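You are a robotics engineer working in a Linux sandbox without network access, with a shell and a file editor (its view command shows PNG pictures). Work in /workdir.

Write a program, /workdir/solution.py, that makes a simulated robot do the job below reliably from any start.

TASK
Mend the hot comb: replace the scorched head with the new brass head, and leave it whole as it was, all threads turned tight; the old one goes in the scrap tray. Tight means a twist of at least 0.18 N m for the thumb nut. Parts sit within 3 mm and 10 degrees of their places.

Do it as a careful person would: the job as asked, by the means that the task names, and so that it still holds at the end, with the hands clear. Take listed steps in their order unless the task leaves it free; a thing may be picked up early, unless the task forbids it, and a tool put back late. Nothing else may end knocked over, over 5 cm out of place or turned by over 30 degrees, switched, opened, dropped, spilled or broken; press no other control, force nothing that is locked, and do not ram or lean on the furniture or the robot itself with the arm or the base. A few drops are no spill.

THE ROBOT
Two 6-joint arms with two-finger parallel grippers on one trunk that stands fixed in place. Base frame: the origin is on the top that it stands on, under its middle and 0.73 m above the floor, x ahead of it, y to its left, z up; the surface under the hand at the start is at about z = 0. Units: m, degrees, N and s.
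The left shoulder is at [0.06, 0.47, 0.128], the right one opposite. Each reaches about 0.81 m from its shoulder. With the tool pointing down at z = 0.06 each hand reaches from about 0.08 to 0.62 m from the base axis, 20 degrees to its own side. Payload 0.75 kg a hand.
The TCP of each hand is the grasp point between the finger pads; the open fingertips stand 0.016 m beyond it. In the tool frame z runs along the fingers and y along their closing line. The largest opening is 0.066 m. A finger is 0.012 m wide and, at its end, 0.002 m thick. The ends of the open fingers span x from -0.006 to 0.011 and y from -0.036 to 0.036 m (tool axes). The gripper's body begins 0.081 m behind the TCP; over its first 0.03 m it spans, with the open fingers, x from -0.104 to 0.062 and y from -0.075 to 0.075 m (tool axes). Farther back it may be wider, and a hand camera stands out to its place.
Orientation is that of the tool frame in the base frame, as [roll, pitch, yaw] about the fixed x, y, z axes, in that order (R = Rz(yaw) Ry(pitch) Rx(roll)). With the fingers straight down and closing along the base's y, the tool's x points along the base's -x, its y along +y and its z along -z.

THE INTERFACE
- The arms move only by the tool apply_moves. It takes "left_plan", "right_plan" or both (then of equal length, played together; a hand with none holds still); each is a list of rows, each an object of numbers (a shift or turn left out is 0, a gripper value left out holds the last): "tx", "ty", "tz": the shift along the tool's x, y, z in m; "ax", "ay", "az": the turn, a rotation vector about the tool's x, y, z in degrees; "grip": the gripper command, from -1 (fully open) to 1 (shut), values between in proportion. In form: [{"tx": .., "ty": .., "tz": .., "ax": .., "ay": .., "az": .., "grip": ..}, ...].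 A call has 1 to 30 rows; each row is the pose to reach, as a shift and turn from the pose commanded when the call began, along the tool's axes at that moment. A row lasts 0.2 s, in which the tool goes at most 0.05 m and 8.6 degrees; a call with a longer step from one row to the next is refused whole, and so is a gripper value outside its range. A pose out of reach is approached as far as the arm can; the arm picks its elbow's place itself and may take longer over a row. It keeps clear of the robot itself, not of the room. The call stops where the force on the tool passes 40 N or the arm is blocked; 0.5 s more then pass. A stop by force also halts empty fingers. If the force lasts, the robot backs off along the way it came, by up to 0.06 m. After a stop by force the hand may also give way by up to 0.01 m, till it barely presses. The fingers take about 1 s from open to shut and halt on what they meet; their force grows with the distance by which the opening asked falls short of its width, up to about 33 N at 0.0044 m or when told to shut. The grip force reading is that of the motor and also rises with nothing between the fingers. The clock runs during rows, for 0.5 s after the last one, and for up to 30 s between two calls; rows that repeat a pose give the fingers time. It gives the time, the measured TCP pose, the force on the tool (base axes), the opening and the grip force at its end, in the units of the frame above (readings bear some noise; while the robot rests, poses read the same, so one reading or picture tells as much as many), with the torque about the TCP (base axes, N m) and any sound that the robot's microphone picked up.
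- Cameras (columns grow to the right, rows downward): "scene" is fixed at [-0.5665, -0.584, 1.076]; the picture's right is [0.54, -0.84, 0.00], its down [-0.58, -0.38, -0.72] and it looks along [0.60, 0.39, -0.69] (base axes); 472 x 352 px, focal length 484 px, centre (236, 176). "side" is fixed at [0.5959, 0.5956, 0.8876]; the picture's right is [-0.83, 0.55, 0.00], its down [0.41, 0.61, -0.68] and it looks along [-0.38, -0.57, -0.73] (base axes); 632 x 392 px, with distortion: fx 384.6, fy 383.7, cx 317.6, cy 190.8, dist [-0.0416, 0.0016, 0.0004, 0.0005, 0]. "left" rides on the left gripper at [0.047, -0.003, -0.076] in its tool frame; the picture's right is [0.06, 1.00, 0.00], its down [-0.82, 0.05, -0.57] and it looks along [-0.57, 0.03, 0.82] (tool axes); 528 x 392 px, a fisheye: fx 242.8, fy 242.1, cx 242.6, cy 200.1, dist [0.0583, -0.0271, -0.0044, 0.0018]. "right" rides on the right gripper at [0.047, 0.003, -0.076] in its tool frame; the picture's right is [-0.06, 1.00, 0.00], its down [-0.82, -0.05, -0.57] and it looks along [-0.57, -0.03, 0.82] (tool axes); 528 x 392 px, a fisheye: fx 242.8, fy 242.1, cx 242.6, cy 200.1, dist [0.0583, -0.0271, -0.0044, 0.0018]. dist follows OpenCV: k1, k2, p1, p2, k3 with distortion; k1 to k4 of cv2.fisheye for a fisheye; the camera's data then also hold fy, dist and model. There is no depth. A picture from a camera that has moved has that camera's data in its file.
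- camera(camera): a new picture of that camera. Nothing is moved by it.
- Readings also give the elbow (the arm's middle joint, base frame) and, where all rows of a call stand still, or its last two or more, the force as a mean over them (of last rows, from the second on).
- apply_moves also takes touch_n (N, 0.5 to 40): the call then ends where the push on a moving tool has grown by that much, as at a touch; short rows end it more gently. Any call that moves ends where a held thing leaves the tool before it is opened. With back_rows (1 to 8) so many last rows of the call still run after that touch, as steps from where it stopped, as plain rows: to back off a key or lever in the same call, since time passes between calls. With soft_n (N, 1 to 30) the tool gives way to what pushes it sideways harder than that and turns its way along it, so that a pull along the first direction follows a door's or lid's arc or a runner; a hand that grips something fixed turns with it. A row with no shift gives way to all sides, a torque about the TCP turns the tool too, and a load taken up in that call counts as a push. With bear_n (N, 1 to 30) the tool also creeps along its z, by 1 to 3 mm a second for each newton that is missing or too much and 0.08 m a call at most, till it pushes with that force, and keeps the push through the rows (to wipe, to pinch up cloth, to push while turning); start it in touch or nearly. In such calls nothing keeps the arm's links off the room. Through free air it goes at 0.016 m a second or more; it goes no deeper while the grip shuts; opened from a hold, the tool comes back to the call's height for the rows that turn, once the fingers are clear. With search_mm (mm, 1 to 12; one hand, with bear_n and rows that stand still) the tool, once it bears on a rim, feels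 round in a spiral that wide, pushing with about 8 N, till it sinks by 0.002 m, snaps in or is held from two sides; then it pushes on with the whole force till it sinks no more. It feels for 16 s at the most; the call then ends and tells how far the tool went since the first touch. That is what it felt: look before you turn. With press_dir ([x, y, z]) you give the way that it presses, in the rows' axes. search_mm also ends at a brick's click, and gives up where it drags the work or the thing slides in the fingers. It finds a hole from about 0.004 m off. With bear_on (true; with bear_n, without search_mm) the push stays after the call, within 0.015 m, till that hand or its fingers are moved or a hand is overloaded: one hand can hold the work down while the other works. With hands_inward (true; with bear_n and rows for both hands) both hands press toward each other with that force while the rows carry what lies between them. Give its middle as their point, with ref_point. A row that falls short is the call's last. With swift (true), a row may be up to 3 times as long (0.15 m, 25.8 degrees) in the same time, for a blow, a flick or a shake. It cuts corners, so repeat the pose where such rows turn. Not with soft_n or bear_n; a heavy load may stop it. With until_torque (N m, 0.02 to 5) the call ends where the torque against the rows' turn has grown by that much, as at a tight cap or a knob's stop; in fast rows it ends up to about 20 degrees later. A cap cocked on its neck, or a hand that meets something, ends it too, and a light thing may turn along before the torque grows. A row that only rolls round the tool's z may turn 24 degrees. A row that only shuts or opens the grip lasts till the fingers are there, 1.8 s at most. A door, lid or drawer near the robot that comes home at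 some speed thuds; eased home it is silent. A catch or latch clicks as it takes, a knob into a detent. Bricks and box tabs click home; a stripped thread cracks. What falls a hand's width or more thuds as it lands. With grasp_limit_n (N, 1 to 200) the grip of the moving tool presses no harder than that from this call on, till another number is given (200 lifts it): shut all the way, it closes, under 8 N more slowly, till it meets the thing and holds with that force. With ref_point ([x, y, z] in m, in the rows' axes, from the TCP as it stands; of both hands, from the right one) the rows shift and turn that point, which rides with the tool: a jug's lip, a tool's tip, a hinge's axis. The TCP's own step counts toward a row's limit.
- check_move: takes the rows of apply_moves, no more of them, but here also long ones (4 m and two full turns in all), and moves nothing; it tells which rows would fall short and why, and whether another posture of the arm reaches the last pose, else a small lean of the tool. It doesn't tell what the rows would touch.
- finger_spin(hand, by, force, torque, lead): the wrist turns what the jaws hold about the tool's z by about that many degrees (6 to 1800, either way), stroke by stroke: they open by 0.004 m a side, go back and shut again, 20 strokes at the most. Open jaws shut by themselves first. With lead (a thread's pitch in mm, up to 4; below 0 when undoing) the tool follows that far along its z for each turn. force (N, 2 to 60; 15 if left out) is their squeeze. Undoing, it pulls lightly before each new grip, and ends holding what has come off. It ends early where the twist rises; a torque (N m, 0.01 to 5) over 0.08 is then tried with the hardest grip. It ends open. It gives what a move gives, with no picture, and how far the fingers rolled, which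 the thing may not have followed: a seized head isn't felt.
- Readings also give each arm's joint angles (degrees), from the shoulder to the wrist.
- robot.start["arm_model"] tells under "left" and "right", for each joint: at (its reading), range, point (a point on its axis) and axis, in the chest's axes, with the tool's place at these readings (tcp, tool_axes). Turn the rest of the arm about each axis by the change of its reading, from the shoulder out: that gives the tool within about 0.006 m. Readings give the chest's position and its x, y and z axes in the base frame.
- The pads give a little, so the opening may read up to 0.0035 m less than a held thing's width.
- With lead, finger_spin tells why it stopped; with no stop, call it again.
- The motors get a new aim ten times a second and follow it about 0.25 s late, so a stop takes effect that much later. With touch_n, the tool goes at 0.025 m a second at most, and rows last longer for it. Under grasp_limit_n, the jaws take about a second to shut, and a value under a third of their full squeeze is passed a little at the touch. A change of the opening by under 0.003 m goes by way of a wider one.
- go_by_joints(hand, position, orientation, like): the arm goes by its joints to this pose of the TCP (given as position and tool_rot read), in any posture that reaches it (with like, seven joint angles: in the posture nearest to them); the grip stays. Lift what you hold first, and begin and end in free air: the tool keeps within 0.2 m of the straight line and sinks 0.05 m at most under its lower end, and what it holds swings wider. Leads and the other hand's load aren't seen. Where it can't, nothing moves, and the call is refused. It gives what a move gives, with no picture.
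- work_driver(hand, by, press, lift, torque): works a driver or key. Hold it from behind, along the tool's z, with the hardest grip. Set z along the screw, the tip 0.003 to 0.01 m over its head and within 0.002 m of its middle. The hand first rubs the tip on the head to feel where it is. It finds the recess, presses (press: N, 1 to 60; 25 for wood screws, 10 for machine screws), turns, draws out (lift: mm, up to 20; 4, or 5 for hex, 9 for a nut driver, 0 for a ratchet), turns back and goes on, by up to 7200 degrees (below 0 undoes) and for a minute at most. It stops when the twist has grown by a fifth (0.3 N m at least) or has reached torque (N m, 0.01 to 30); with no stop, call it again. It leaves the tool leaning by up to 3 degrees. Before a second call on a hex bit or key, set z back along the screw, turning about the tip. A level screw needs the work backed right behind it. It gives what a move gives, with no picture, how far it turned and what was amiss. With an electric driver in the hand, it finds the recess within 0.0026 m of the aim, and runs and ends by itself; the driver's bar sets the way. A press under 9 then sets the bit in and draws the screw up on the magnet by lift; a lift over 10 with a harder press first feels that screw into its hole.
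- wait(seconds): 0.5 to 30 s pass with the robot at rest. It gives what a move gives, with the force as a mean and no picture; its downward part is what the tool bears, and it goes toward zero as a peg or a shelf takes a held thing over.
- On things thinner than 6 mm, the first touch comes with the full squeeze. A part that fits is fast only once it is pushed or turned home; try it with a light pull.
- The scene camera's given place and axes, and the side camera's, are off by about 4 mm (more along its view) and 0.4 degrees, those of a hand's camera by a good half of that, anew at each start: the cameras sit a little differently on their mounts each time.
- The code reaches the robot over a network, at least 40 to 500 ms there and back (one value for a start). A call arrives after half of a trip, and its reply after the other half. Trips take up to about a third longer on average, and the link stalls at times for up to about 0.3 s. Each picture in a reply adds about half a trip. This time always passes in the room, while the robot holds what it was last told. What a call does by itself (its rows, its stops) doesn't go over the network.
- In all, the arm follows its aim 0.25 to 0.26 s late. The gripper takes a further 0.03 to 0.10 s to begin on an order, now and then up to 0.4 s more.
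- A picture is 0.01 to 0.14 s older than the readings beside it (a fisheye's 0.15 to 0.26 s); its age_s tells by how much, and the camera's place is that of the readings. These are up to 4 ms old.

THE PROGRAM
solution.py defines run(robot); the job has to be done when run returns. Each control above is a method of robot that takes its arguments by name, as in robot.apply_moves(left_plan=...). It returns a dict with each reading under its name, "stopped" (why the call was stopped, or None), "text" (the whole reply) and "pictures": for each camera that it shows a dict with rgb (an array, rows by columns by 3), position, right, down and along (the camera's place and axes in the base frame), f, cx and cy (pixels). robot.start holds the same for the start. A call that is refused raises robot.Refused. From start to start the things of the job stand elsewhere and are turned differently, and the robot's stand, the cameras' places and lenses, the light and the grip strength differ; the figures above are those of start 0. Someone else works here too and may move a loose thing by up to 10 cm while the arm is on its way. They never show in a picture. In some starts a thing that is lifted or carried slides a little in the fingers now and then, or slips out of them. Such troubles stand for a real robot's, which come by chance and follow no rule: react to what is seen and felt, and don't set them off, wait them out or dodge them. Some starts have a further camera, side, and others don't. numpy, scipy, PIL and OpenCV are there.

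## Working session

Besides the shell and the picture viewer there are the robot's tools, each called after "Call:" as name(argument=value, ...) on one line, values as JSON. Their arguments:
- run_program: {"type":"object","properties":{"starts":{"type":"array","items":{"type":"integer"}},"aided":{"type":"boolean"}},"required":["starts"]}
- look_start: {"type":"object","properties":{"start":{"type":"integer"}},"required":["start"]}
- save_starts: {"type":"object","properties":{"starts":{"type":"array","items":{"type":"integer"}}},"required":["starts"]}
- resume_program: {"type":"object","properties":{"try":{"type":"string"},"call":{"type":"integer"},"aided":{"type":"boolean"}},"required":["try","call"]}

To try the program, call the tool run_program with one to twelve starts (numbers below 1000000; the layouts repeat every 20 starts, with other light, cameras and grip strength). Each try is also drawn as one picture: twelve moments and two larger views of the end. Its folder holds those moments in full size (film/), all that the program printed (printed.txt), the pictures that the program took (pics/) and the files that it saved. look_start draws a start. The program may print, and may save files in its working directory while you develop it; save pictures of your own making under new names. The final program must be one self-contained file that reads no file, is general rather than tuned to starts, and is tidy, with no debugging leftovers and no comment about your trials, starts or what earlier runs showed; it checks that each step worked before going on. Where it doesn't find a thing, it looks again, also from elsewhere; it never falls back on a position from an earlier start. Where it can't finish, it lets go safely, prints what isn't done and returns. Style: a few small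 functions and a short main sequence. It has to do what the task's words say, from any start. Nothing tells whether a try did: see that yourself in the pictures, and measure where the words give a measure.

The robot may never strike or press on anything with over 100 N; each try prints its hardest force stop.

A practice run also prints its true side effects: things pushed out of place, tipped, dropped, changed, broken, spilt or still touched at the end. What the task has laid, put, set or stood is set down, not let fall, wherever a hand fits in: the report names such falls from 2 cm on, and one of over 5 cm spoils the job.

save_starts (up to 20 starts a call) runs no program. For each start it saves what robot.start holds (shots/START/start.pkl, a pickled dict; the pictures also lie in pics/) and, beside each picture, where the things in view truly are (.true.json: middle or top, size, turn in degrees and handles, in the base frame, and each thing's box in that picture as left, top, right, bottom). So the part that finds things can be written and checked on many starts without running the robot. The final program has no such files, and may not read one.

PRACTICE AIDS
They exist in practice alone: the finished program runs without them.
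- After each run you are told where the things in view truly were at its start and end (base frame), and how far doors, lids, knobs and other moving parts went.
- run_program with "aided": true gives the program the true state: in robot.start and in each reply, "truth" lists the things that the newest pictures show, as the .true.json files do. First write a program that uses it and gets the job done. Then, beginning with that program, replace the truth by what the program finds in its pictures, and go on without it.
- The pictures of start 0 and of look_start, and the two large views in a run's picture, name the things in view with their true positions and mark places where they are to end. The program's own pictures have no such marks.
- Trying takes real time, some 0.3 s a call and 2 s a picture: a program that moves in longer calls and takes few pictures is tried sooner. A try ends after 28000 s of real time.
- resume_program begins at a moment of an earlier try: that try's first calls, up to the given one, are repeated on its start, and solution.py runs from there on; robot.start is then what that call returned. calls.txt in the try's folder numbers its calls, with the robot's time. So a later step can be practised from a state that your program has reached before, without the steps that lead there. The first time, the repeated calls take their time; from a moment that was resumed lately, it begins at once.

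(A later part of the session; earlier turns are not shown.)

```bash
cd /workdir; ls; ls dev tmp | head -100; cat tmp/o1.txt tmp/o2.txt | tail -20; ps aux | grep python | head
```

```text
dev
old
pics
runs
shots
solution.py
start0
tmp
dev:
__pycache__
build.py
dbg.py
exp1.py
exp_base.py
fit.py
freeze.sh
geo.py
harness.py
p1_geo.py
p2_fit.py
p3_things.py
p4_hand.py
p5_bench.py
p6_job.py
sol.py

tmp:
a.png
b.png
c1.py
c2.py
c3.py
d1.py
d2.py
d3.py
d4.py
d5.py
d6.py
d7.py
e1.py
e2.py
e3.py
e4.py
e5.py
e6.py
e7.py
ed.py
f1.py
f2.py
f3.py
f4.py
f5.py
f6.py
g1.py
g2.py
grab.py
grab2.py
lint.py
m1.py
m40.pkl
m49.pkl
mont.py
moved.py
o1.txt
o120.txt
o2.txt
o3.txt
obs7.pkl
pa.pkl
pb.pkl
pc.pkl
pd.pkl
pr1.py
pr2.py
pr3.py
r1.py
rp.py
rp2.py
scenes.png
shape.py
slips.py
snap.py
sol015.py
sv.py
sv2.py
sv3.py
sv4.py
t1.py
t2.py
t3.py
t4.py
t5.py
t6.py
t7.py
t8.py
tp.py
truth.py
u.py
util.py
v1.py
v40.pkl
v41.pkl
v42.pkl
v45.pkl
v46.pkl
v49.pkl
v50.pkl
v52.pkl
022_start120 55
022_start121 28
022_start122 29
022_start125 23
024_start152 34
024_start153 32
024_start154 32
024_start157 40
agent     8583  0.0  0.0   7696  3216 ?        S    03:40   0:00 timeout 900 python pr3.py pc.pkl ../runs/022_start120 ../runs/022_start121 ../runs/022_start122 ../runs/022_start125 ../runs/022_start126 ../runs/022_start128 ../runs/022_start129 ../runs/022_start130 ../runs/022_start132 ../runs/022_start135 ../runs/022_start136 ../runs/022_start139 ../runs/024_start140 ../runs/024_start145 ../runs/024_start147 ../runs/024_start149 ../runs/024_start150 ../runs/024_start151
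agent     8585  0.0  0.0   7696  3256 ?        S    03:40   0:00 timeout 900 python pr3.py pd.pkl ../runs/024_start152 ../runs/024_start153 ../runs/024_start154 ../runs/024_start157 ../runs/024_start158 ../runs/024_start159 ../runs/025_start160 ../runs/025_start161 ../runs/025_start162 ../runs/025_start163 ../runs/025_start164 ../runs/025_start165 ../runs/025_start166 ../runs/025_start168 ../runs/025_start169 ../runs/025_start175 ../runs/025_start176 ../runs/025_start179
agent     8665  0.0  0.0   4320  2636 ?        S    03:42   0:00 grep python
```

```bash
cd /workdir; cat dev/p4_hand.py
```

```text
# ---------------------------------------------------------------- the arms

UPPER_ARM, FOREARM, TOOL = 305.9, 300.0, 200.0
JOINT_AXES = 'zyyzyz'
LOWEST, HIGHEST = np.array([-165, -85, 17, -165, 14, -166]), np.array([165, 76, 150, 165, 120, 166])
OPENING = 66.0
SLIDES = [([1.5, 0.3, 1.5, 1, 3, 3], 0.0), ([5, 0.3, 5, 1, 10, 5], 0.04), ([18, 0.3, 18, 1, 25, 8], 0.1)]


class Mishap(Exception):
    """A step did not work."""


def gripper_balls(width):
    """The gripper as balls (x, y, z, radius), the two fingertips first."""
    finger = [(3, 1, 11, 4), (1, 4, -3, 8), (-2, 8, -22, 13), *((x, 14, z, 16) for x in (-13, 9) for z in (-46, -68))]
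    body = [*((0, y, -93, 26) for y in (-54, -27, 0, 27, 54)), (43, 0, -90, 26), (-55, 0, -115, 28), (-84, 0, -117, 29),
            *((-5, 0, z, 38) for z in (-135, -175, -210))]
    return np.array([(x, side * (y + width / 2), z, r) for x, y, z, r in finger for side in (1, -1)] + body)


class Hand:
    """An arm with its gripper and camera. Poses called read are those of the motors; the others are true ones."""

    def __init__(self, robot, side, belief):
        self.robot, self.side, self.belief, self.reading = robot, side, belief, robot.start
        self.sign = 1 if side == 'left' else -1
        self.shoulder = 1000 * (np.array(robot.start['chest position']) + robot.start['arm_model'][side]['point'][1])
        self.given_mount = self.mount = inv(self.read) @ camera_pose(robot.start['pictures'][side])
        self.slot = belief.add([2] * 12 + [1] * 2 + [3] * 3 + [0.8] * 3 + [0.3] * 3)
        self.looked_from = self.joints(self.read)
        self.home = self.pose_at(np.clip(self.looked_from, LOWEST + 8, HIGHEST - 8))
        self.part = self.grasp = self.grasped = self.held = None

    @property
    def read(self):
        axes = Rotation.from_euler('xyz', self.reading[self.side + '_tool_rot'], degrees=True).as_matrix()
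        return frame(1000 * np.array(self.reading[self.side + '_position']), axes)

    @property
    def pose(self):
        return self.corrected(self.read)

    @property
    def width(self):
        return 1000 * self.reading[self.side + '_grip_width']

    @property
    def spin(self):
        return self.joints(self.read)[-1]

    @property
    def twist(self):
        """The torque against a clockwise roll of the tool, in N m."""
        return -self.read[:3, 2] @ self.reading[self.side + '_moment']

    def joints(self, pose):
        span = pose[..., :3, 3] - TOOL * pose[..., :3, 2] - self.shoulder
        length = norm(span, axis=-1)
        heading, slope = bearing(span[..., 1], span[..., 0]), angle(span[..., 2] / length)
        upper = slope - angle((UPPER_ARM ** 2 + length ** 2 - FOREARM ** 2) / (2 * UPPER_ARM * length))
        fore = slope + angle((FOREARM ** 2 + length ** 2 - UPPER_ARM ** 2) / (2 * FOREARM * length))
        wrist = turn('y', -fore) @ turn('z', -heading) @ pose
        return np.stack([heading, upper, fore - upper, bearing(wrist[..., 1, 2], wrist[..., 0, 2]),
                         angle(wrist[..., 2, 2]), bearing(wrist[..., 2, 1], -wrist[..., 2, 0])], axis=-1)

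    def links(self, joints):
        poses = [shift(*self.shoulder)]
        for axis, length, degrees in zip(JOINT_AXES, (0, 0, UPPER_ARM, FOREARM, 0, 0), np.moveaxis(joints, -1, 0)):
            poses.append(poses[-1] @ shift(z=length) @ turn(axis, degrees))
        return poses[1:]

    def pose_at(self, joints):
        return self.links(joints)[-1] @ shift(z=TOOL)

    def error_terms(self, read):
        """How the tool strays from its reading with each joint's offset and scale, with sag, and with shifts of base and tool."""
        joints = self.joints(read)
        links = self.links(joints)
        turns = np.array([adjoint(inv(read) @ link)[:, 3 + 'xyz'.index(axis)] for axis, link in zip(JOINT_AXES, links)]).T
        levers = [norm(read[:2, 3] - link[:2, 3]) / 400 for link in links[1:3]]
        usual = np.array([-55 * self.sign, 10, 70, 0, 80, 0])
        return np.c_[turns, turns * (joints - usual) / 100, turns[:, 1:3] * levers, adjoint(inv(axes_of(read)))[:, :3], np.eye(6)]

    def corrected(self, read):
        return read @ nudge(self.error_terms(read) @ self.belief.mean[self.slot])

    def read_for(self, pose):
        read = pose
        for _ in range(3):
            read = pose @ inv(self.corrected(read)) @ read
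        return read

    def strain(self, poses, obstacles, width, margin=20.0, load=False):
        """For each tool pose: 0 if it is easy, more near obstacles or the ends of the joints' ranges, 100 or more beyond them."""
        joints = self.joints(poses)
        slack = np.minimum(joints - LOWEST, HIGHEST - joints)
        fine = (slack.min(axis=-1) > -8) & (apply(poses, FINGERTIP)[..., 2].min(axis=-1) > 0.3)
        balls = gripper_balls(width)
        if load and self.part:
            points = apply(self.held, np.vstack([solid.wire for solid in self.part.solids]))
            balls = np.vstack([balls, np.c_[points, np.zeros(len(points))][::len(points) // 24]])
        elbow, wrist = (link[:, None, :3, 3] for link in self.links(joints[fine])[2:4])
        centres = np.concatenate([apply(poses[fine], balls[:, :3]), wrist + (elbow - wrist) * [[0.15], [0.35], [0.55]]], axis=1)
        gaps = obstacles.query(centres, distance_upper_bound=45 + margin)[0]
        gaps[:, 2:] = np.minimum(gaps, centres[..., 2] + 3)[:, 2:]
        gaps -= np.r_[balls[:, 3], 35, 35, 35]
        cost = np.full(fine.shape, np.inf)
        cost[fine] = (np.square(np.maximum(1 - slack[fine] / 15, 0)).sum(axis=1) + np.square(np.maximum(1 - gaps / margin, 0)).sum(axis=1)
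                      + 100 * (slack[fine].min(axis=1) < 0) + 400 * (gaps.min(axis=1) < 1))
        return cost

    def look(self):
        view = View(self, self.robot.camera(camera=self.side)['pictures'][self.side])
        joints, offsets = self.joints(view.read), np.arange(6) + self.slot.start
        self.belief.cov[offsets, offsets] += 0.03 ** 2 + 0.17 ** 2 * np.abs(joints - self.looked_from) / 30
        self.looked_from = joints
        return view

    def calibrate(self, views):
        """Finds where the camera sits from where it shows the fingers."""
        tool = inv(self.given_mount)
        root = adjoint(axes_of(self.given_mount)) @ np.diag([2, 2, 3, 0.05, 0.05, 0.05])
        fits = [best_fit(view, fingers(view.width), tool, root, [(knuckles(view.width), tool)])[1] for view in views]
        self.mount = inv(tool @ nudge(np.median([step_of(inv(tool) @ fit) for fit in fits], axis=0)))

    def play(self, steps, grip=None, **options):
        """Makes one call of steps from the present command. Returns why it stopped early, if it did."""
        rows = [dict(zip(('tx', 'ty', 'tz', 'ax', 'ay', 'az'), map(float, np.divide(step, [1000] * 3 + [1] * 3)))) for step in steps]
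        rows = rows if grip is None else [dict(row, grip=grip) for row in rows]
        try:
            self.reading = self.robot.apply_moves(**{self.side + '_plan': rows}, **options)
        except self.robot.Refused as refusal:
            raise Mishap(f'a move was refused: {refusal}') from refusal
        if self.part:
            self.check_load()
        return self.reading['stopped']

    def check_load(self):
        part = self.part
        part.last_held = apply(self.pose @ self.held, part.middle)
        if self.width < 2:
            self.part = None
            raise Mishap(f'the {part.name} slipped out of the fingers')

    def follow(self, poses, pace=30.0):
        reads = [self.read_for(pose) for pose in poses]
        while reads:
            rows = [self.read]
            while reads and len(rows) < 16:
                step = step_of(inv(rows[-1]) @ reads[0])
                count = np.ceil(max(norm(step[:3]) / pace, norm(step[3:]) / 7, 1))
                rows.append(rows[-1] @ nudge(step / count))
                reads = reads[1:] if count == 1 else reads
            stopped = self.play([step_of(inv(self.read) @ row) for row in rows[1:] + rows[-1:]])
            if stopped or not near(self.read, rows[-1], 50, 20):
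                raise Mishap(stopped or f'the {self.side} arm fell short of its way')

    def approach(self, pose):
        """Goes straight to a pose in shrinking steps, each of which makes up for what the one before fell short.
        Where something holds the tool up, it stops and takes the push off."""
        away, owed = self.pose[:3, 3] - pose[:3, 3], np.zeros(3)
        stops = [shift(*unit(away) * rest) @ pose for rest in (12, 6, 2.5) if rest < 0.7 * norm(away)] + [pose]
        for _ in range(len(stops) + 4):
            target = stops.pop(0) if stops else shift(*0.8 * (pose - self.pose)[:3, 3]) @ self.pose
            self.follow([target], pace=12)
            owed += (target - self.pose)[:3, 3]
            if norm(owed) > 18 or norm(self.reading[self.side + '_force']) > 27:
                self.follow([shift(*-0.7 * owed) @ self.pose], pace=12)
                break
            if not stops and norm((pose - self.pose)[:3, 3]) < 3:
                break

    def lower(self):
        """Sinks till the load bears on something."""
        for _ in range(8):
            height = self.pose[2, 3]
            self.press(4, rows=8)
            if self.pose[2, 3] > height - 9:
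                return

    def press(self, force, rows=6, **options):
        """Goes straight down till the tool bears with that force."""
        self.play([np.zeros(6)] * rows, bear_n=force, press_dir=[float(v) for v in -self.pose[2, :3]], **options)

    def open(self, width):
        self.part = None
        self.play([np.zeros(6)], grip=float(np.clip(1 - 2 * width / OPENING, -1, 1)))

    def shut(self):
        self.play([np.zeros(6)], grip=1.0)

    def roll(self, degrees, pace=24.0, **options):
        count = int(abs(degrees) / pace) + 1
        return self.play([(0, 0, 0, 0, 0, degrees * k / count) for k in range(1, count + 1)], **options)

    def lowest(self):
        """The height of the load's lowest point."""
        return apply(self.pose @ self.held, self.part.points)[:, 2].min()

    def look_past_load(self):
        """A picture, from which it is first measured how the held part sits between the pads."""
        view, tool = self.look(), inv(self.mount)
        about_pad = adjoint(inv(self.grasped) @ shift(*PAD))
        fits = [best_fit(view, self.part.solids, tool @ self.grasped, about_pad @ np.diag(spread), view.blockers[:1], [tool @ self.held])
                for spread, _ in SLIDES]
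        slide = np.argmax([merit(fit) - doubt for fit, (_, doubt) in zip(fits, SLIDES)])
        seen = fits[slide][0] > SEEN
        if seen:
            self.held = self.mount @ fits[slide][1]
            self.grasped = self.held if slide else self.grasped
        if not (seen and near(self.grasp['tool'] @ shift(*PAD), inv(self.held) @ shift(*PAD), 14, 20)):
            raise Mishap(f'the {self.part.name} has shifted in the fingers')
        view.load = [(self.part.solids, self.held)]
        return view
```

```bash
cd /workdir; cat dev/p5_bench.py
```

```text
# ---------------------------------------------------------------- the work bench

OUTLOOKS = [(150, 230, 10), (250, 370, 85), (320, 230, 130), (400, 270, 180)]
TALL, HOVER = 280, 70.0
CLIMBS = (0, 40, 80, 130, 190, 250, 320)
MAST = apply(turn('y', -15), lathe((35, 0), (35, 600)).wire[::2])
ARM_BASE = lathe((100, -128), (100, 0)).wire[::2]


class Bench:
    """What is known of the things on the table, and the hands that move among them."""

    def __init__(self, robot):
        self.belief = belief = Belief()
        self.hands = [Hand(robot, side, belief) for side in ('right', 'left')]
        head = dict(heights=(135, 141), grasps=head_grasps(), alike=[np.eye(4), END_FOR_END], rests=(np.eye(4), ON_SIDE, *turn('y', [-90, 90])))
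        self.comb = Thing(belief, 'comb', FOOT + HANDLE + ROD, white, patch=FOOT)
        self.tray = Thing(belief, 'scrap tray', TRAY, grey)
        self.old_head = Part(belief, 'scorched head', HEAD, brown, **head)
        self.new_head = Part(belief, 'brass head', HEAD, brassy, **head)
        self.guard = Part(belief, 'heat guard', GUARD, pink, (207, 212), guard_grasps(), [np.eye(4)])
        self.nut = Part(belief, 'thumb nut', NUT, black, (NUT_SEAT, NUT_LOOSE + 3), nut_grasps(), turn('z', np.arange(0, 360, 30)),
                        rests=turn('y', [0, 90, 180]))
        self.things = [self.comb, self.tray, self.old_head, self.new_head, self.guard, self.nut]
        self.stack = {part: part.seat for part in (self.old_head, self.guard, self.nut)}
        self.bare = np.zeros(table_grid(5).shape[:2], bool)
        self.clutter = table_grid(10).reshape(-1, 3) + (0, 0, TALL)

    def place(self, thing):
        """Where a thing stands, on the comb or on the table; None if it is held or lost."""
        if thing in self.stack:
            return None if self.comb.guess is None else self.comb.pose @ shift(z=self.stack[thing])
        return None if thing.guess is None else thing.pose

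    def shape(self, thing):
        on_top = self.stack.items() if thing is self.comb else ()
        return thing.solids + [solid for part, height in on_top for solid in raised(part.solids, height)]

    def blockers(self, view, sought=None):
        others = [thing for thing in self.things if thing is not sought and thing.guess is not None]
        return view.blockers + [(self.shape(thing), inv(view.pose) @ thing.pose) for thing in others]

    def obstacles(self, without=None):
        known = [(thing, self.place(thing)) for thing in self.things if thing is not without]
        wires = [apply(pose, solid.wire) for thing, pose in known if pose is not None for solid in thing.solids]
        return cKDTree(np.vstack([self.clutter, MAST, *wires, *(ARM_BASE + hand.shoulder for hand in self.hands)]))

    def odds(self, thing, pose):
        """How likely a thing is to have got to a place: less so where something else stood from the first."""
        cell = (apply(pose, thing.middle)[:2] - CORNER) / 5
        return 1.0 if ndimage.map_coordinates(self.bare, cell[:, None], order=0)[0] else 0.3

    def find(self, thing, views):
        """Looks for a thing in pictures and takes the sighting that they bear out best, the clearest pictures first."""
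        thing.guess, solids, belief = None, self.shape(thing), self.belief
        sightings = {view: recognise(view, thing, solids, self.blockers(view, thing)) for view in views}
        ranked = sorted(((merit * self.odds(thing, pose), view, pose) for view in views for merit, pose, _ in sightings[view]),
                        key=lambda item: -item[0])
        before = best = (0.0, belief.mean, belief.cov, None, None)
        for _, first, pose in ranked[:6]:
            belief.mean, belief.cov = before[1:3]
            thing.put(pose, 40, 15)
            clear = [view for _, view, other in ranked if norm(apply(other, thing.middle) - apply(pose, thing.middle)) < 80]
            total = sum(belief.learn(view, thing, solids, self.blockers(view, thing), [fit for *_, fit in sightings[view]]) ** 2
                        for view in dict.fromkeys([first, *clear, *views])) * self.odds(thing, pose)
            if total > best[0]:
                best = total, belief.mean, belief.cov, thing.guess, thing.slot
        _, belief.mean, belief.cov, thing.guess, thing.slot = best
        return thing.guess is not None

    def confirm(self, view, thing):
        """Whether a picture shows a thing about where it is believed to be; the belief is sharpened by it."""
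        thing = self.comb if thing in self.stack else thing
        return self.belief.learn(view, thing, self.shape(thing), self.blockers(view, thing)) > 0

    def measure_on_rod(self, view, part):
        """Notes how high a picture shows a part on the rod, or that it is not there."""
        self.stack.pop(part, None)
        self.confirm(view, self.comb)
        comb, root = inv(view.pose) @ self.comb.pose, np.diag([0.7, 0.7, 3, 1, 1, 3])
        fits = [refine(view, part.solids, comb @ shift(z=z), root, self.blockers(view)) for z in np.arange(part.seat, ROD_TIP + 1, 4)]
        fits = [fit for fit in fits if fit[0] > SEEN and view.coloured(part, fit[1], view.blockers) > 0.3]
        if fits:
            self.stack[part] = (inv(comb) @ max(fits, key=merit)[1])[2, 3]

    def circle(self, point, distance, lean):
        """Pictures of a point from two sides, taken by the hand that does it most easily."""
        headings, leans = np.mgrid[0:360:20, -10:41:10].reshape(2, -1)
        poses, obstacles = shift(*point) @ aim(headings, leans) @ shift(z=-distance), self.obstacles()
        apart = np.cos(np.radians(headings[:, None] - headings))
        options = []
        for hand in self.hands:
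            cost = hand.strain(poses, obstacles, OPENING, 40) + ((leans - lean) / 30) ** 2 + norm(point - hand.shoulder) / 200
            pairs = cost[:, None] + cost + 3 * (apart + 0.3) ** 2 + 20 * (hand.part is not None)
            options.append((pairs.min(), hand, np.unravel_index(pairs.argmin(), pairs.shape)))
        cost, hand, pair = min(options, key=lambda option: option[0])
        for index in pair if cost < 100 else ():
            self.travel(hand, poses[index])
            yield hand.look()

    def scan(self, twist=0):
        """Pictures of the whole table from above."""
        views = []
        for hand in self.hands:
            for x, y, heading in OUTLOOKS:
                self.travel(hand, shift(x, hand.sign * y, 350) @ aim(-hand.sign * (heading + twist), 0))
                views.append(hand.look())
        return views

    def map_table(self, views):
        """Carves away all room through which some picture shows the table top. What is left stands in the way."""
        grid, levels = table_grid(5), np.arange(0, 130, 10)
        empty, seen = np.zeros((2, len(levels), *grid.shape[:2]), bool)
        for view in views:
            shown = view.shown(self.blockers(view))
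            table = ndimage.binary_erosion(tabletop(*view.colours) & ~view.glare, iterations=2) & shown
            for k, z in enumerate(levels):
                empty[k] |= view.flatten(table, grid + (0, 0, z)) > 0.9
                seen[k] |= view.flatten(shown, grid + (0, 0, z)) > 0.9
        filled = np.logical_and.accumulate(ndimage.binary_opening(seen & ~empty, np.ones((1, 3, 3))))
        height = np.where(filled[-1], TALL, 10 * filled.sum(axis=0))
        self.bare = empty[0]
        self.clutter = np.vstack([grid[::2, ::2][height[::2, ::2] >= z] + (0, 0, z) for z in range(10, TALL + 1, 10)])

    def shun(self, point):
        """Notes that something stands at a point of the table."""
        self.clutter = np.vstack([self.clutter, lathe((30, 0), (30, point[2])).wire + point * (1, 1, 0)])

    def free_spots(self):
        """Upright poses at the roomiest places on the table, turned about as the comb is."""
        room = 5 * ndimage.distance_transform_edt(np.pad(self.bare, 1))[1:-1, 1:-1][::6, ::6].ravel()
        points = table_grid(5)[::6, ::6].reshape(-1, 3)
        room = np.min([room, self.obstacles().query(points)[0], *(norm(points - hand.shoulder, axis=1) - 230 for hand in self.hands)], axis=0)
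        distance = norm(points - self.comb.pose[:3, 3], axis=1)
        chosen = np.argsort(np.abs(distance - 200) / 8 - np.minimum(room, 90))[:30]
        return np.array([shift(*point) @ turn('z', heading) @ axes_of(self.comb.guess)
                         for point in points[chosen] for heading in range(0, 360, 45)])

    def travel(self, hand, goal):
        """Takes a hand up, across and down to a pose, as low as is clear. The other hand goes home first."""
        for other in self.hands:
            if other is not hand and not near(other.read, other.home, 60, 30):
                self.route(other, other.corrected(other.home))
        self.route(hand, goal)

    def route(self, hand, goal):
        """Goes up, across by the joints (in an arc round the mast or over the comb if need be) and down, by the least strained way."""
        start, shares = hand.pose, np.linspace(0, 1, 24)
        rises, falls, swings, lifts = np.array(list(product(CLIMBS, CLIMBS, (0, 25, 50), (0, 20, 40)))).T
        first, last = hand.joints(shift(z=rises) @ start), hand.joints(shift(z=falls) @ goal)
        arcs = np.outer(swings, [hand.sign, 0, 0, 0, 0, 0]) - np.outer(lifts, [0, 1, 0, 0, 0, 0])

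        def across(shares):
            return hand.pose_at(first[:, None] + (last - first)[:, None] * shares + arcs[:, None] * np.sin(np.pi * shares))

        up, down = shift(z=rises[:, None] * shares[3::4]) @ start, shift(z=falls[:, None] * shares[-4::-4]) @ goal
        paths = np.concatenate([up, across(shares[:, None]), down], axis=1)
        lengths = norm(np.diff(paths[..., :3, 3], axis=1, prepend=start[None, None, :3, 3].repeat(len(paths), 0)), axis=2)
        strains = np.minimum(hand.strain(paths, self.obstacles(), hand.width, 50, load=True), 1000)
        best = np.argmin(np.sum((8 * strains + 1) * (lengths + 0.5), axis=1) + 4 * swings + 12 * lifts)
        count = int(np.max(np.abs(last - first) + 2 * np.abs(arcs), axis=1)[best] / 5) + 2
        hand.follow([shift(z=rises[best]) @ start, *across(np.linspace(0, 1, count)[:, None])[best, 1:], goal])

    def effort(self, hand, part, places, grasps, obstacles):
        """What it costs to take or leave a part at each place with each grasp: low grasps that lean forward are best."""
        tools, widths = places[:, None] @ grasps['tool'], grasps['width']
        foot = apply(places, part.points)[..., 2].min(axis=1)[:, None]
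        on_rod, lean = foot > 100, bearing(-tools[..., 2, 0], -tools[..., 2, 2])
        cost = ((lean - 25) / 35) ** 2 + (tools[..., 2, 3] - foot) / np.where(on_rod, 10, 40) + norm(tools[..., :3, 3] - hand.shoulder, axis=2) / 400
        cost[(tools[..., 2, 2] > -0.45) | (np.abs(tools[..., 2, 1]) > 0.3) | (on_rod & (widths == ACROSS))] = np.inf
        for width in np.unique(widths):
            these = np.isfinite(cost) & (widths == width)
            for poses in (tools, tools @ shift(z=-HOVER), shift(z=np.where(on_rod, ROD_TIP + 20 - foot, 30)) @ tools):
                cost[these] += hand.strain(poses[these], obstacles, min(width + 20, OPENING))
        return cost

    def cheapest(self, part, goals, onward, obstacles):
        """The best way to take a part to one of the goals in one grasp, as (cost, hand, grasp, goal)."""
        options, place = [(np.inf, None, None, None)], self.place(part)
        for hand in self.hands:
            pick = self.effort(hand, part, place[None], part.grasps, obstacles)[0]
            tools = place @ part.grasps['tool']
            pick += np.abs(hand.joints(tools) - hand.joints(hand.pose)).max(axis=1) / 300
            pick += sum(5 * np.exp(-np.sum(np.square((tools - tried) / (1, 1, 1, 25)), axis=(1, 2))) for tried in part.tried)
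            chosen = np.argsort(pick)[:min(np.sum(pick < 100), 20000 // len(goals))]
            if len(chosen):
                costs = pick[chosen] + self.effort(hand, part, goals, part.grasps[chosen], obstacles) + np.reshape(onward, (-1, 1))
                goal, grasp = np.unravel_index(np.argmin(costs), costs.shape)
                options.append((costs[goal, grasp], hand, part.grasps[chosen[grasp]], goals[goal]))
        return min(options, key=lambda option: option[0])

    def nearest_goal(self, hand, goals, drawbacks=0):
        """The goal that a hand can best take its load to, as it holds it."""
        grasp = np.array([(inv(hand.held), hand.width)], GRASP)
        costs = self.effort(hand, hand.part, shift(z=15) @ goals, grasp, self.obstacles())[:, 0] + drawbacks
        if costs.min() > 100:
            raise Mishap(f'there is no way to put the {hand.part.name} down')
        return goals[costs.argmin()]

    def plan(self, part, goals):
        """The hand, grasp and goal to take a part to one of the goals, or first to a spot where it can be grasped anew."""
        obstacles = self.obstacles(part)
        options = [self.cheapest(part, goals, 0, obstacles)]
        if options[0][0] > 12:
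            spots, onward = self.free_spots(), np.inf
            for hand in self.hands:
                leave = self.effort(hand, part, goals[:24], part.grasps, obstacles).min(axis=0)
                chosen = np.argsort(leave)[:6]
                onward = np.minimum(onward, (self.effort(hand, part, spots, part.grasps[chosen], obstacles) + leave[chosen]).min(axis=1))
            for alike in part.alike[:2]:
                options += [self.cheapest(part, spots @ stance @ alike, 40 * k if k else onward, obstacles)
                            for k, stance in enumerate(part.stances)]
        cost, hand, grasp, goal = min(options, key=lambda option: option[0])
        if cost > 100:
            part.guess = None
            raise Mishap(f'no hand can get at the {part.name}')
        part.tried.append(self.place(part) @ grasp['tool'])
        return hand, grasp, goal
```

```bash
cd /workdir; cat dev/p6_job.py
```

```text
# ---------------------------------------------------------------- looking

def survey(bench):
    """Finds the comb, the new head and the tray, and what else stands on the table."""
    views = bench.scan()
    for hand in bench.hands:
        hand.calibrate([view for view in views if view.hand is hand])
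    for thing in (bench.comb, bench.new_head, bench.tray):
        if not bench.find(thing, views):
            search(bench, thing)
    bench.map_table(views)


def search(bench, thing, point=None):
    """Looks for a thing round a point, then all over the table."""
    nearby = [] if point is None else [list(bench.circle(point * (1, 1, 0), 170, 0))]
    for views in chain(nearby, map(bench.scan, (0, 25, -25))):
        if bench.find(thing, views) and (not isinstance(thing, Part) or inspect(bench, thing)):
            return
    thing.guess = None
    raise Mishap(f'the {thing.name} is not in sight')


def inspect(bench, part):
    """Whether close pictures bear out a sighting. They also show which end of the nut has the hole."""
    views = list(bench.circle(apply(part.pose, part.middle), 45 + part.size, 25))
    part.put(part.pose, 4, 15)
    if not any([bench.confirm(view, part) for view in views]) and not bench.find(part, views):
        return False
    if part is bench.nut:
        ends = [part.pose, part.pose @ shift(z=2 * part.middle[2]) @ turn('x', 180)]
        view, end = min(product(views, (0, 1)), key=lambda pair: unit((inv(ends[pair[1]]) @ pair[0].pose)[:3, 3])[2])
        face = best_fit(view, part.solids, inv(view.pose) @ ends[end], 3 * np.eye(6), view.blockers)[1]
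        part.put(ends[end if view.holed(face) else 1 - end], 4, 5)
    return True


def watch(bench, hand, thing):
    """Whether a close look shows a thing where it is expected. If not, it is looked for."""
    view = hand.look_past_load() if hand.part else hand.look()
    if thing in bench.stack:
        return bench.confirm(view, bench.comb)
    thing.put(thing.pose, 4, 5)
    if bench.confirm(view, thing):
        return True
    search(bench, thing, thing.pose[:3, 3])
    return False


def locate(bench, part):
    """Finds a part again that is not known to be on the table: on the rod, or else wherever it has fallen."""
    if part.guess is None:
        for view in bench.circle(apply(bench.comb.pose, (0, 0, 200)), 110, 25):
            bench.measure_on_rod(view, part)
            if part in bench.stack:
                return
        search(bench, part, part.last_held)


# ---------------------------------------------------------------- taking and leaving

def take(bench, part, goals):
    """Picks a part up on its way to one of the goals. Returns the hand, and the goal or else a spot to grasp it anew."""
    for _ in range(4):
        hand, grasp, goal = bench.plan(part, goals)
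        hover = bench.place(part) @ grasp['tool'] @ shift(z=-HOVER)
        bench.travel(hand, hover)
        if watch(bench, hand, part):
            hand.open(grasp['width'] + 24)
            hand.follow([bench.place(part) @ grasp['tool'] @ shift(z=-32)], pace=15)
            if bench.confirm(hand.look(), part):
                grip(bench, hand, part, grasp)
                return hand, goal
            hand.follow([hover], pace=15)
            hand.open(OPENING)
            watch(bench, hand, part)
    raise Mishap(f'the {part.name} could not be made out')


def grip(bench, hand, part, grasp):
    """Closes on a part and lifts it clear."""
    place, tool, width = bench.place(part), grasp['tool'], grasp['width']
    hand.approach(place @ tool)
    if not near(hand.pose, place @ tool, 8, 8):
        raise Mishap(f'the hand could not get to the {part.name}')
    if width == ACROSS:
        hand.press(3, rows=4)
    hand.shut()
    if not width - 5 < hand.width < width + 2:
        raise Mishap(f'the fingers missed the {part.name}')
    start, held = hand.pose, inv(hand.pose) @ place
    with suppress(Mishap):
        hand.follow([shift(z=20) @ start], pace=6)
    if part in bench.stack and hand.pose[2, 3] < start[2, 3] + 4:
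        hand.follow([start], pace=6)
        raise Mishap(f'the {part.name} is still fast')
    bench.stack.pop(part, None)
    hand.part, hand.grasp, part.guess = part, grasp, None
    hand.held = hand.grasped = shift(y=-(held @ tool)[1, 3]) @ held
    hand.check_load()
    lift_clear(bench, hand, 20)
    hand.look_past_load()


def off_rod(bench, hand):
    """How far the load's bore is from the axis of the rod."""
    return norm((inv(bench.comb.pose) @ hand.pose @ hand.held)[:2, 3])


def lift_clear(bench, hand, gap):
    """Raises the load straight up, off the rod or the table."""
    rise = gap + (ROD_TIP if off_rod(bench, hand) < 40 else 10) - hand.lowest()
    if rise > 5:
        hand.follow(shift(z=np.linspace(0, rise, int(rise / 10) + 2)[1:]) @ hand.pose, pace=10)


def let_go(hand):
    hand.open(hand.width + 20)
    hand.follow([hand.pose @ shift(z=-30), hand.pose @ shift(z=-HOVER)], pace=12)
    hand.open(OPENING)


def set_down(bench, hand, goal):
    part, floor = hand.part, apply(goal, hand.part.points)[:, 2].min()
    bench.travel(hand, shift(z=35) @ goal @ inv(hand.held))
    hand.look_past_load()
    hand.approach(shift(z=15) @ goal @ inv(hand.held))
    hand.lower()
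    if hand.lowest() > floor + 14:
        bench.shun(apply(hand.pose @ hand.held, part.middle))
        raise Mishap(f'something lies under the {part.name}')
    part.put(hand.pose @ hand.held, 4, 5, floor)
    let_go(hand)
    bench.confirm(hand.look(), part)


def slide_on(bench, hand, goal):
    """Threads the held part onto the rod and down to the height of the goal."""
    part, alike = hand.part, min(hand.part.alike, key=lambda alike: norm(axes_of(bench.comb.pose @ alike) - axes_of(goal)))

    def tool(height):
        return bench.comb.pose @ shift(z=height) @ alike @ inv(hand.held)

    def height():
        bench.confirm(hand.look_past_load(), bench.comb)
        return (inv(bench.comb.pose) @ hand.pose @ hand.held @ inv(alike))[2, 3]

    bench.travel(hand, tool(ROD_TIP + 20))
    for side in (25, -25):
        height()
        hand.follow([tool(ROD_TIP + 20) @ shift(y=side)], pace=15)
    for gap in (18, 8, 1.5):
        height()
        hand.approach(tool(ROD_TIP + gap))
    heights, stalls = [height()], 0
    while heights[-1] > part.uncaught:
        stalled = len(heights) > 1 and heights[-2] - heights[-1] < 4
        stalls += stalled
        if stalls > 3:
            raise Mishap(f'the {part.name} would not go down the rod')
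        if stalled:
            hand.press(7, search_mm=4)
        else:
            hand.press(5 if heights[-1] > 215 else 8, rows=8)
        heights.append(height())
        if off_rod(bench, hand) > (5 if heights[-1] > ROD_TIP - 4 else 9) or heights[-1] < part.seat - 4:
            raise Mishap(f'the {part.name} missed the rod')
    hand.press(5, rows=4)
    let_go(hand)
    bench.measure_on_rod(hand.look(), part)


def put_away(bench, hand):
    """Lowers a load by touch onto a free spot: in one of its stances, or else as it hangs."""
    part, spots = hand.part, bench.free_spots()
    lift_clear(bench, hand, 60)
    hanging = axes_of(hand.pose @ hand.held)
    stances = [shift(z=-apply(hanging, part.points)[:, 2].min()) @ hanging]
    stances += [stance @ alike for stance, alike in product(part.stances, part.alike[:2])]
    goals = np.concatenate([spots @ stance for stance in stances])
    bench.travel(hand, shift(z=60) @ bench.nearest_goal(hand, goals, 30 * (np.arange(len(goals)) < len(spots))) @ inv(hand.held))
    hand.lower()
    part.put(hand.pose @ hand.held, 4, 5)


def free_hands(bench):
    """Lowers what a hand still holds, down the rod if it is well on it or else onto the table, and opens the hands."""
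    for hand in bench.hands:
        if hand.part:
            hand.shut()
            if off_rod(bench, hand) < 5 and hand.lowest() < 212:
                hand.lower()
            else:
                put_away(bench, hand)
        if hand.width < OPENING - 5:
            let_go(hand)


# ---------------------------------------------------------------- the thumb nut

PITCH, STROKE = 1.0, 160
NUT_RAISED = (NUT_SEAT + NUT_LOOSE) / 2 + 0.5
TIGHT = 0.36  # N m at the wrist: twice what is asked, for the wrist's friction shows in it


def over_nut(bench, hand, lean):
    nut = shift(*apply(bench.comb.pose, (0, 0, 235)))
    return nut @ aim(hand.joints(nut @ aim(0, 0))[0], lean) @ shift(z=-8)


def straddle_nut(bench):
    """Brings open fingers round the nut, on its axis and as upright as a hand can reach it. Returns the hand and its lean."""
    obstacles, spins = bench.obstacles(bench.nut), turn('z', np.arange(-150, 151, 50))
    hand, lean = min(product(bench.hands, np.arange(0, 8, 0.5)),
                     key=lambda way: way[0].strain(over_nut(bench, *way) @ spins, obstacles, 40).mean() + way[1])
    bench.travel(hand, over_nut(bench, hand, lean + 20) @ shift(z=-HOVER))
    bench.confirm(hand.look(), bench.comb)
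    hand.follow([over_nut(bench, hand, lean + 10) @ shift(z=-30), over_nut(bench, hand, lean + 3) @ shift(z=-8)], pace=15)
    for degrees in (-90, 180, -90):
        hand.roll(degrees)
        bench.confirm(hand.look(), bench.comb)
    hand.approach(over_nut(bench, hand, lean))
    return hand, lean


def regrip_nut(bench, hand, lean, spin):
    def miss():
        return (over_nut(bench, hand, lean) - hand.pose)[:3, 3]

    for _ in range(4):
        hand.open(42)
        hand.roll(spin - hand.spin)
        if norm(miss()) > 3:
            hand.approach(shift(*miss()) @ hand.pose)
        hand.shut()
        if abs(miss()[2]) < 5 and 22.5 < hand.width < 28:
            return
    raise Mishap('the fingers missed the thumb nut')


def leave_nut(bench, hand, lean):
    """Draws the hand back and measures how high the nut stands."""
    hand.open(OPENING)
    hand.follow([over_nut(bench, hand, lean + 3) @ shift(z=-8) @ turn('z', hand.spin)], pace=15)
    hand.roll(-hand.spin)
    hand.follow([over_nut(bench, hand, lean + 10) @ shift(z=-30), over_nut(bench, hand, lean + 25) @ shift(z=-50)], pace=15)
    bench.measure_on_rod(hand.look(), bench.nut)


def unscrew(bench):
    """Undoes the nut and leaves it on the stud. The last strokes bear down, so as not to lift it off."""
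    turns = max(NUT_LOOSE - bench.stack[bench.nut], 0) / PITCH + 1.5
    hand, lean = straddle_nut(bench)
    for to_come in range(int(turns * 180 / STROKE), -1, -1):
        regrip_nut(bench, hand, lean, STROKE)
        hand.roll(-2 * STROKE, **({'bear_n': 2} if to_come < 2 else {}))
    leave_nut(bench, hand, lean)
    if bench.stack.get(bench.nut, 0) < NUT_RAISED:
        raise Mishap('the thumb nut is not loose yet')


def wind_up(hand):
    """Turns on in small steps as far as the wrist can, while the twist grows. Returns whether it became ample."""
    for step in range(15):
        if hand.spin > STROKE + 5 or (step > 5 and hand.twist < 0.12):
            break
        hand.roll(4)
        if hand.twist > TIGHT:
            return True
    return False


def tighten(bench, nut):
    """Puts the nut on, bears down till its thread has caught, spins it home, and winds it up."""
    put_on(bench, nut)
    hand, lean = straddle_nut(bench)
    for stroke in range(12):
        regrip_nut(bench, hand, lean, -STROKE)
        tight = hand.roll(2 * STROKE, until_torque=0.1, **({} if stroke else {'bear_n': 2})) and wind_up(hand)
        if tight:
            break
    leave_nut(bench, hand, lean)
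    if not tight or bench.stack.get(nut, ROD_TIP) > NUT_RAISED:
        raise Mishap('the thumb nut is not tight yet')


# ---------------------------------------------------------------- the job

PATIENCE = 1500  # s, after which a step that fails twice is given up


def carry(bench, part, goals):
    """Picks a part up in a grasp that serves for one of the goals, standing it up elsewhere first if need be."""
    for _ in range(4):
        hand, goal = take(bench, part, goals)
        if any(np.array_equal(goal, wanted) for wanted in goals):
            return hand, goal
        set_down(bench, hand, goal)
    raise Mishap(f'the {part.name} could not be turned upright')


def lay_aside(bench, part):
    if part in bench.stack:
        if part is bench.nut:
            unscrew(bench)
        set_down(bench, *carry(bench, part, bench.free_spots()))


def scrap(bench, part):
    def places():
        return bench.tray.pose @ shift(z=TRAY_FLOOR) @ turn('z', np.arange(0, 360, 15)) @ shift(x=-part.middle[0])

    if bench.tray.guess is None:
        search(bench, bench.tray)
    hand, goal = carry(bench, part, places())
    for _ in range(3):
        bench.travel(hand, shift(z=90) @ goal @ inv(hand.held))
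        there = watch(bench, hand, bench.tray)
        goal = bench.nearest_goal(hand, places())
        if there:
            return set_down(bench, hand, goal)
    raise Mishap('the scrap tray could not be made out')


def put_on(bench, part):
    if bench.stack.get(part, np.inf) > part.uncaught:
        slide_on(bench, *carry(bench, part, bench.comb.pose @ shift(z=part.seat) @ part.alike))
    if bench.stack.get(part, np.inf) > part.uncaught:
        raise Mishap(f'the {part.name} is not on its seat')


def insist(bench, step, *parts):
    """Tries a step till it works, each time from free hands, and after a setback with a new look for its part."""
    for tries in range(8):
        try:
            free_hands(bench)
            for part in parts if tries else ():
                locate(bench, part)
            step(bench, *parts)
            return True
        except Mishap as mishap:
            print(f'Setback: {mishap}.')
        if tries and max(hand.reading['time'] for hand in bench.hands) > PATIENCE:
            break
    return False


def withdraw(bench):
    for hand in bench.hands:
        bench.route(hand, hand.corrected(hand.home))


def run(robot):
    bench = Bench(robot)
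    steps = [('find the comb, the brass head and the tray', survey),
             ('take off the thumb nut', lay_aside, bench.nut),
             ('take off the heat guard', lay_aside, bench.guard),
             ('put the scorched head in the tray', scrap, bench.old_head),
             ('fit the brass head', put_on, bench.new_head),
             ('fit the heat guard', put_on, bench.guard),
             ('fit and tighten the thumb nut', tighten, bench.nut)]
    while steps and insist(bench, *steps[0][1:]):
        steps.pop(0)
    insist(bench, withdraw)
    print('Not done: ' + '; '.join(step[0] for step in steps) if steps else 'The comb is mended.')
```

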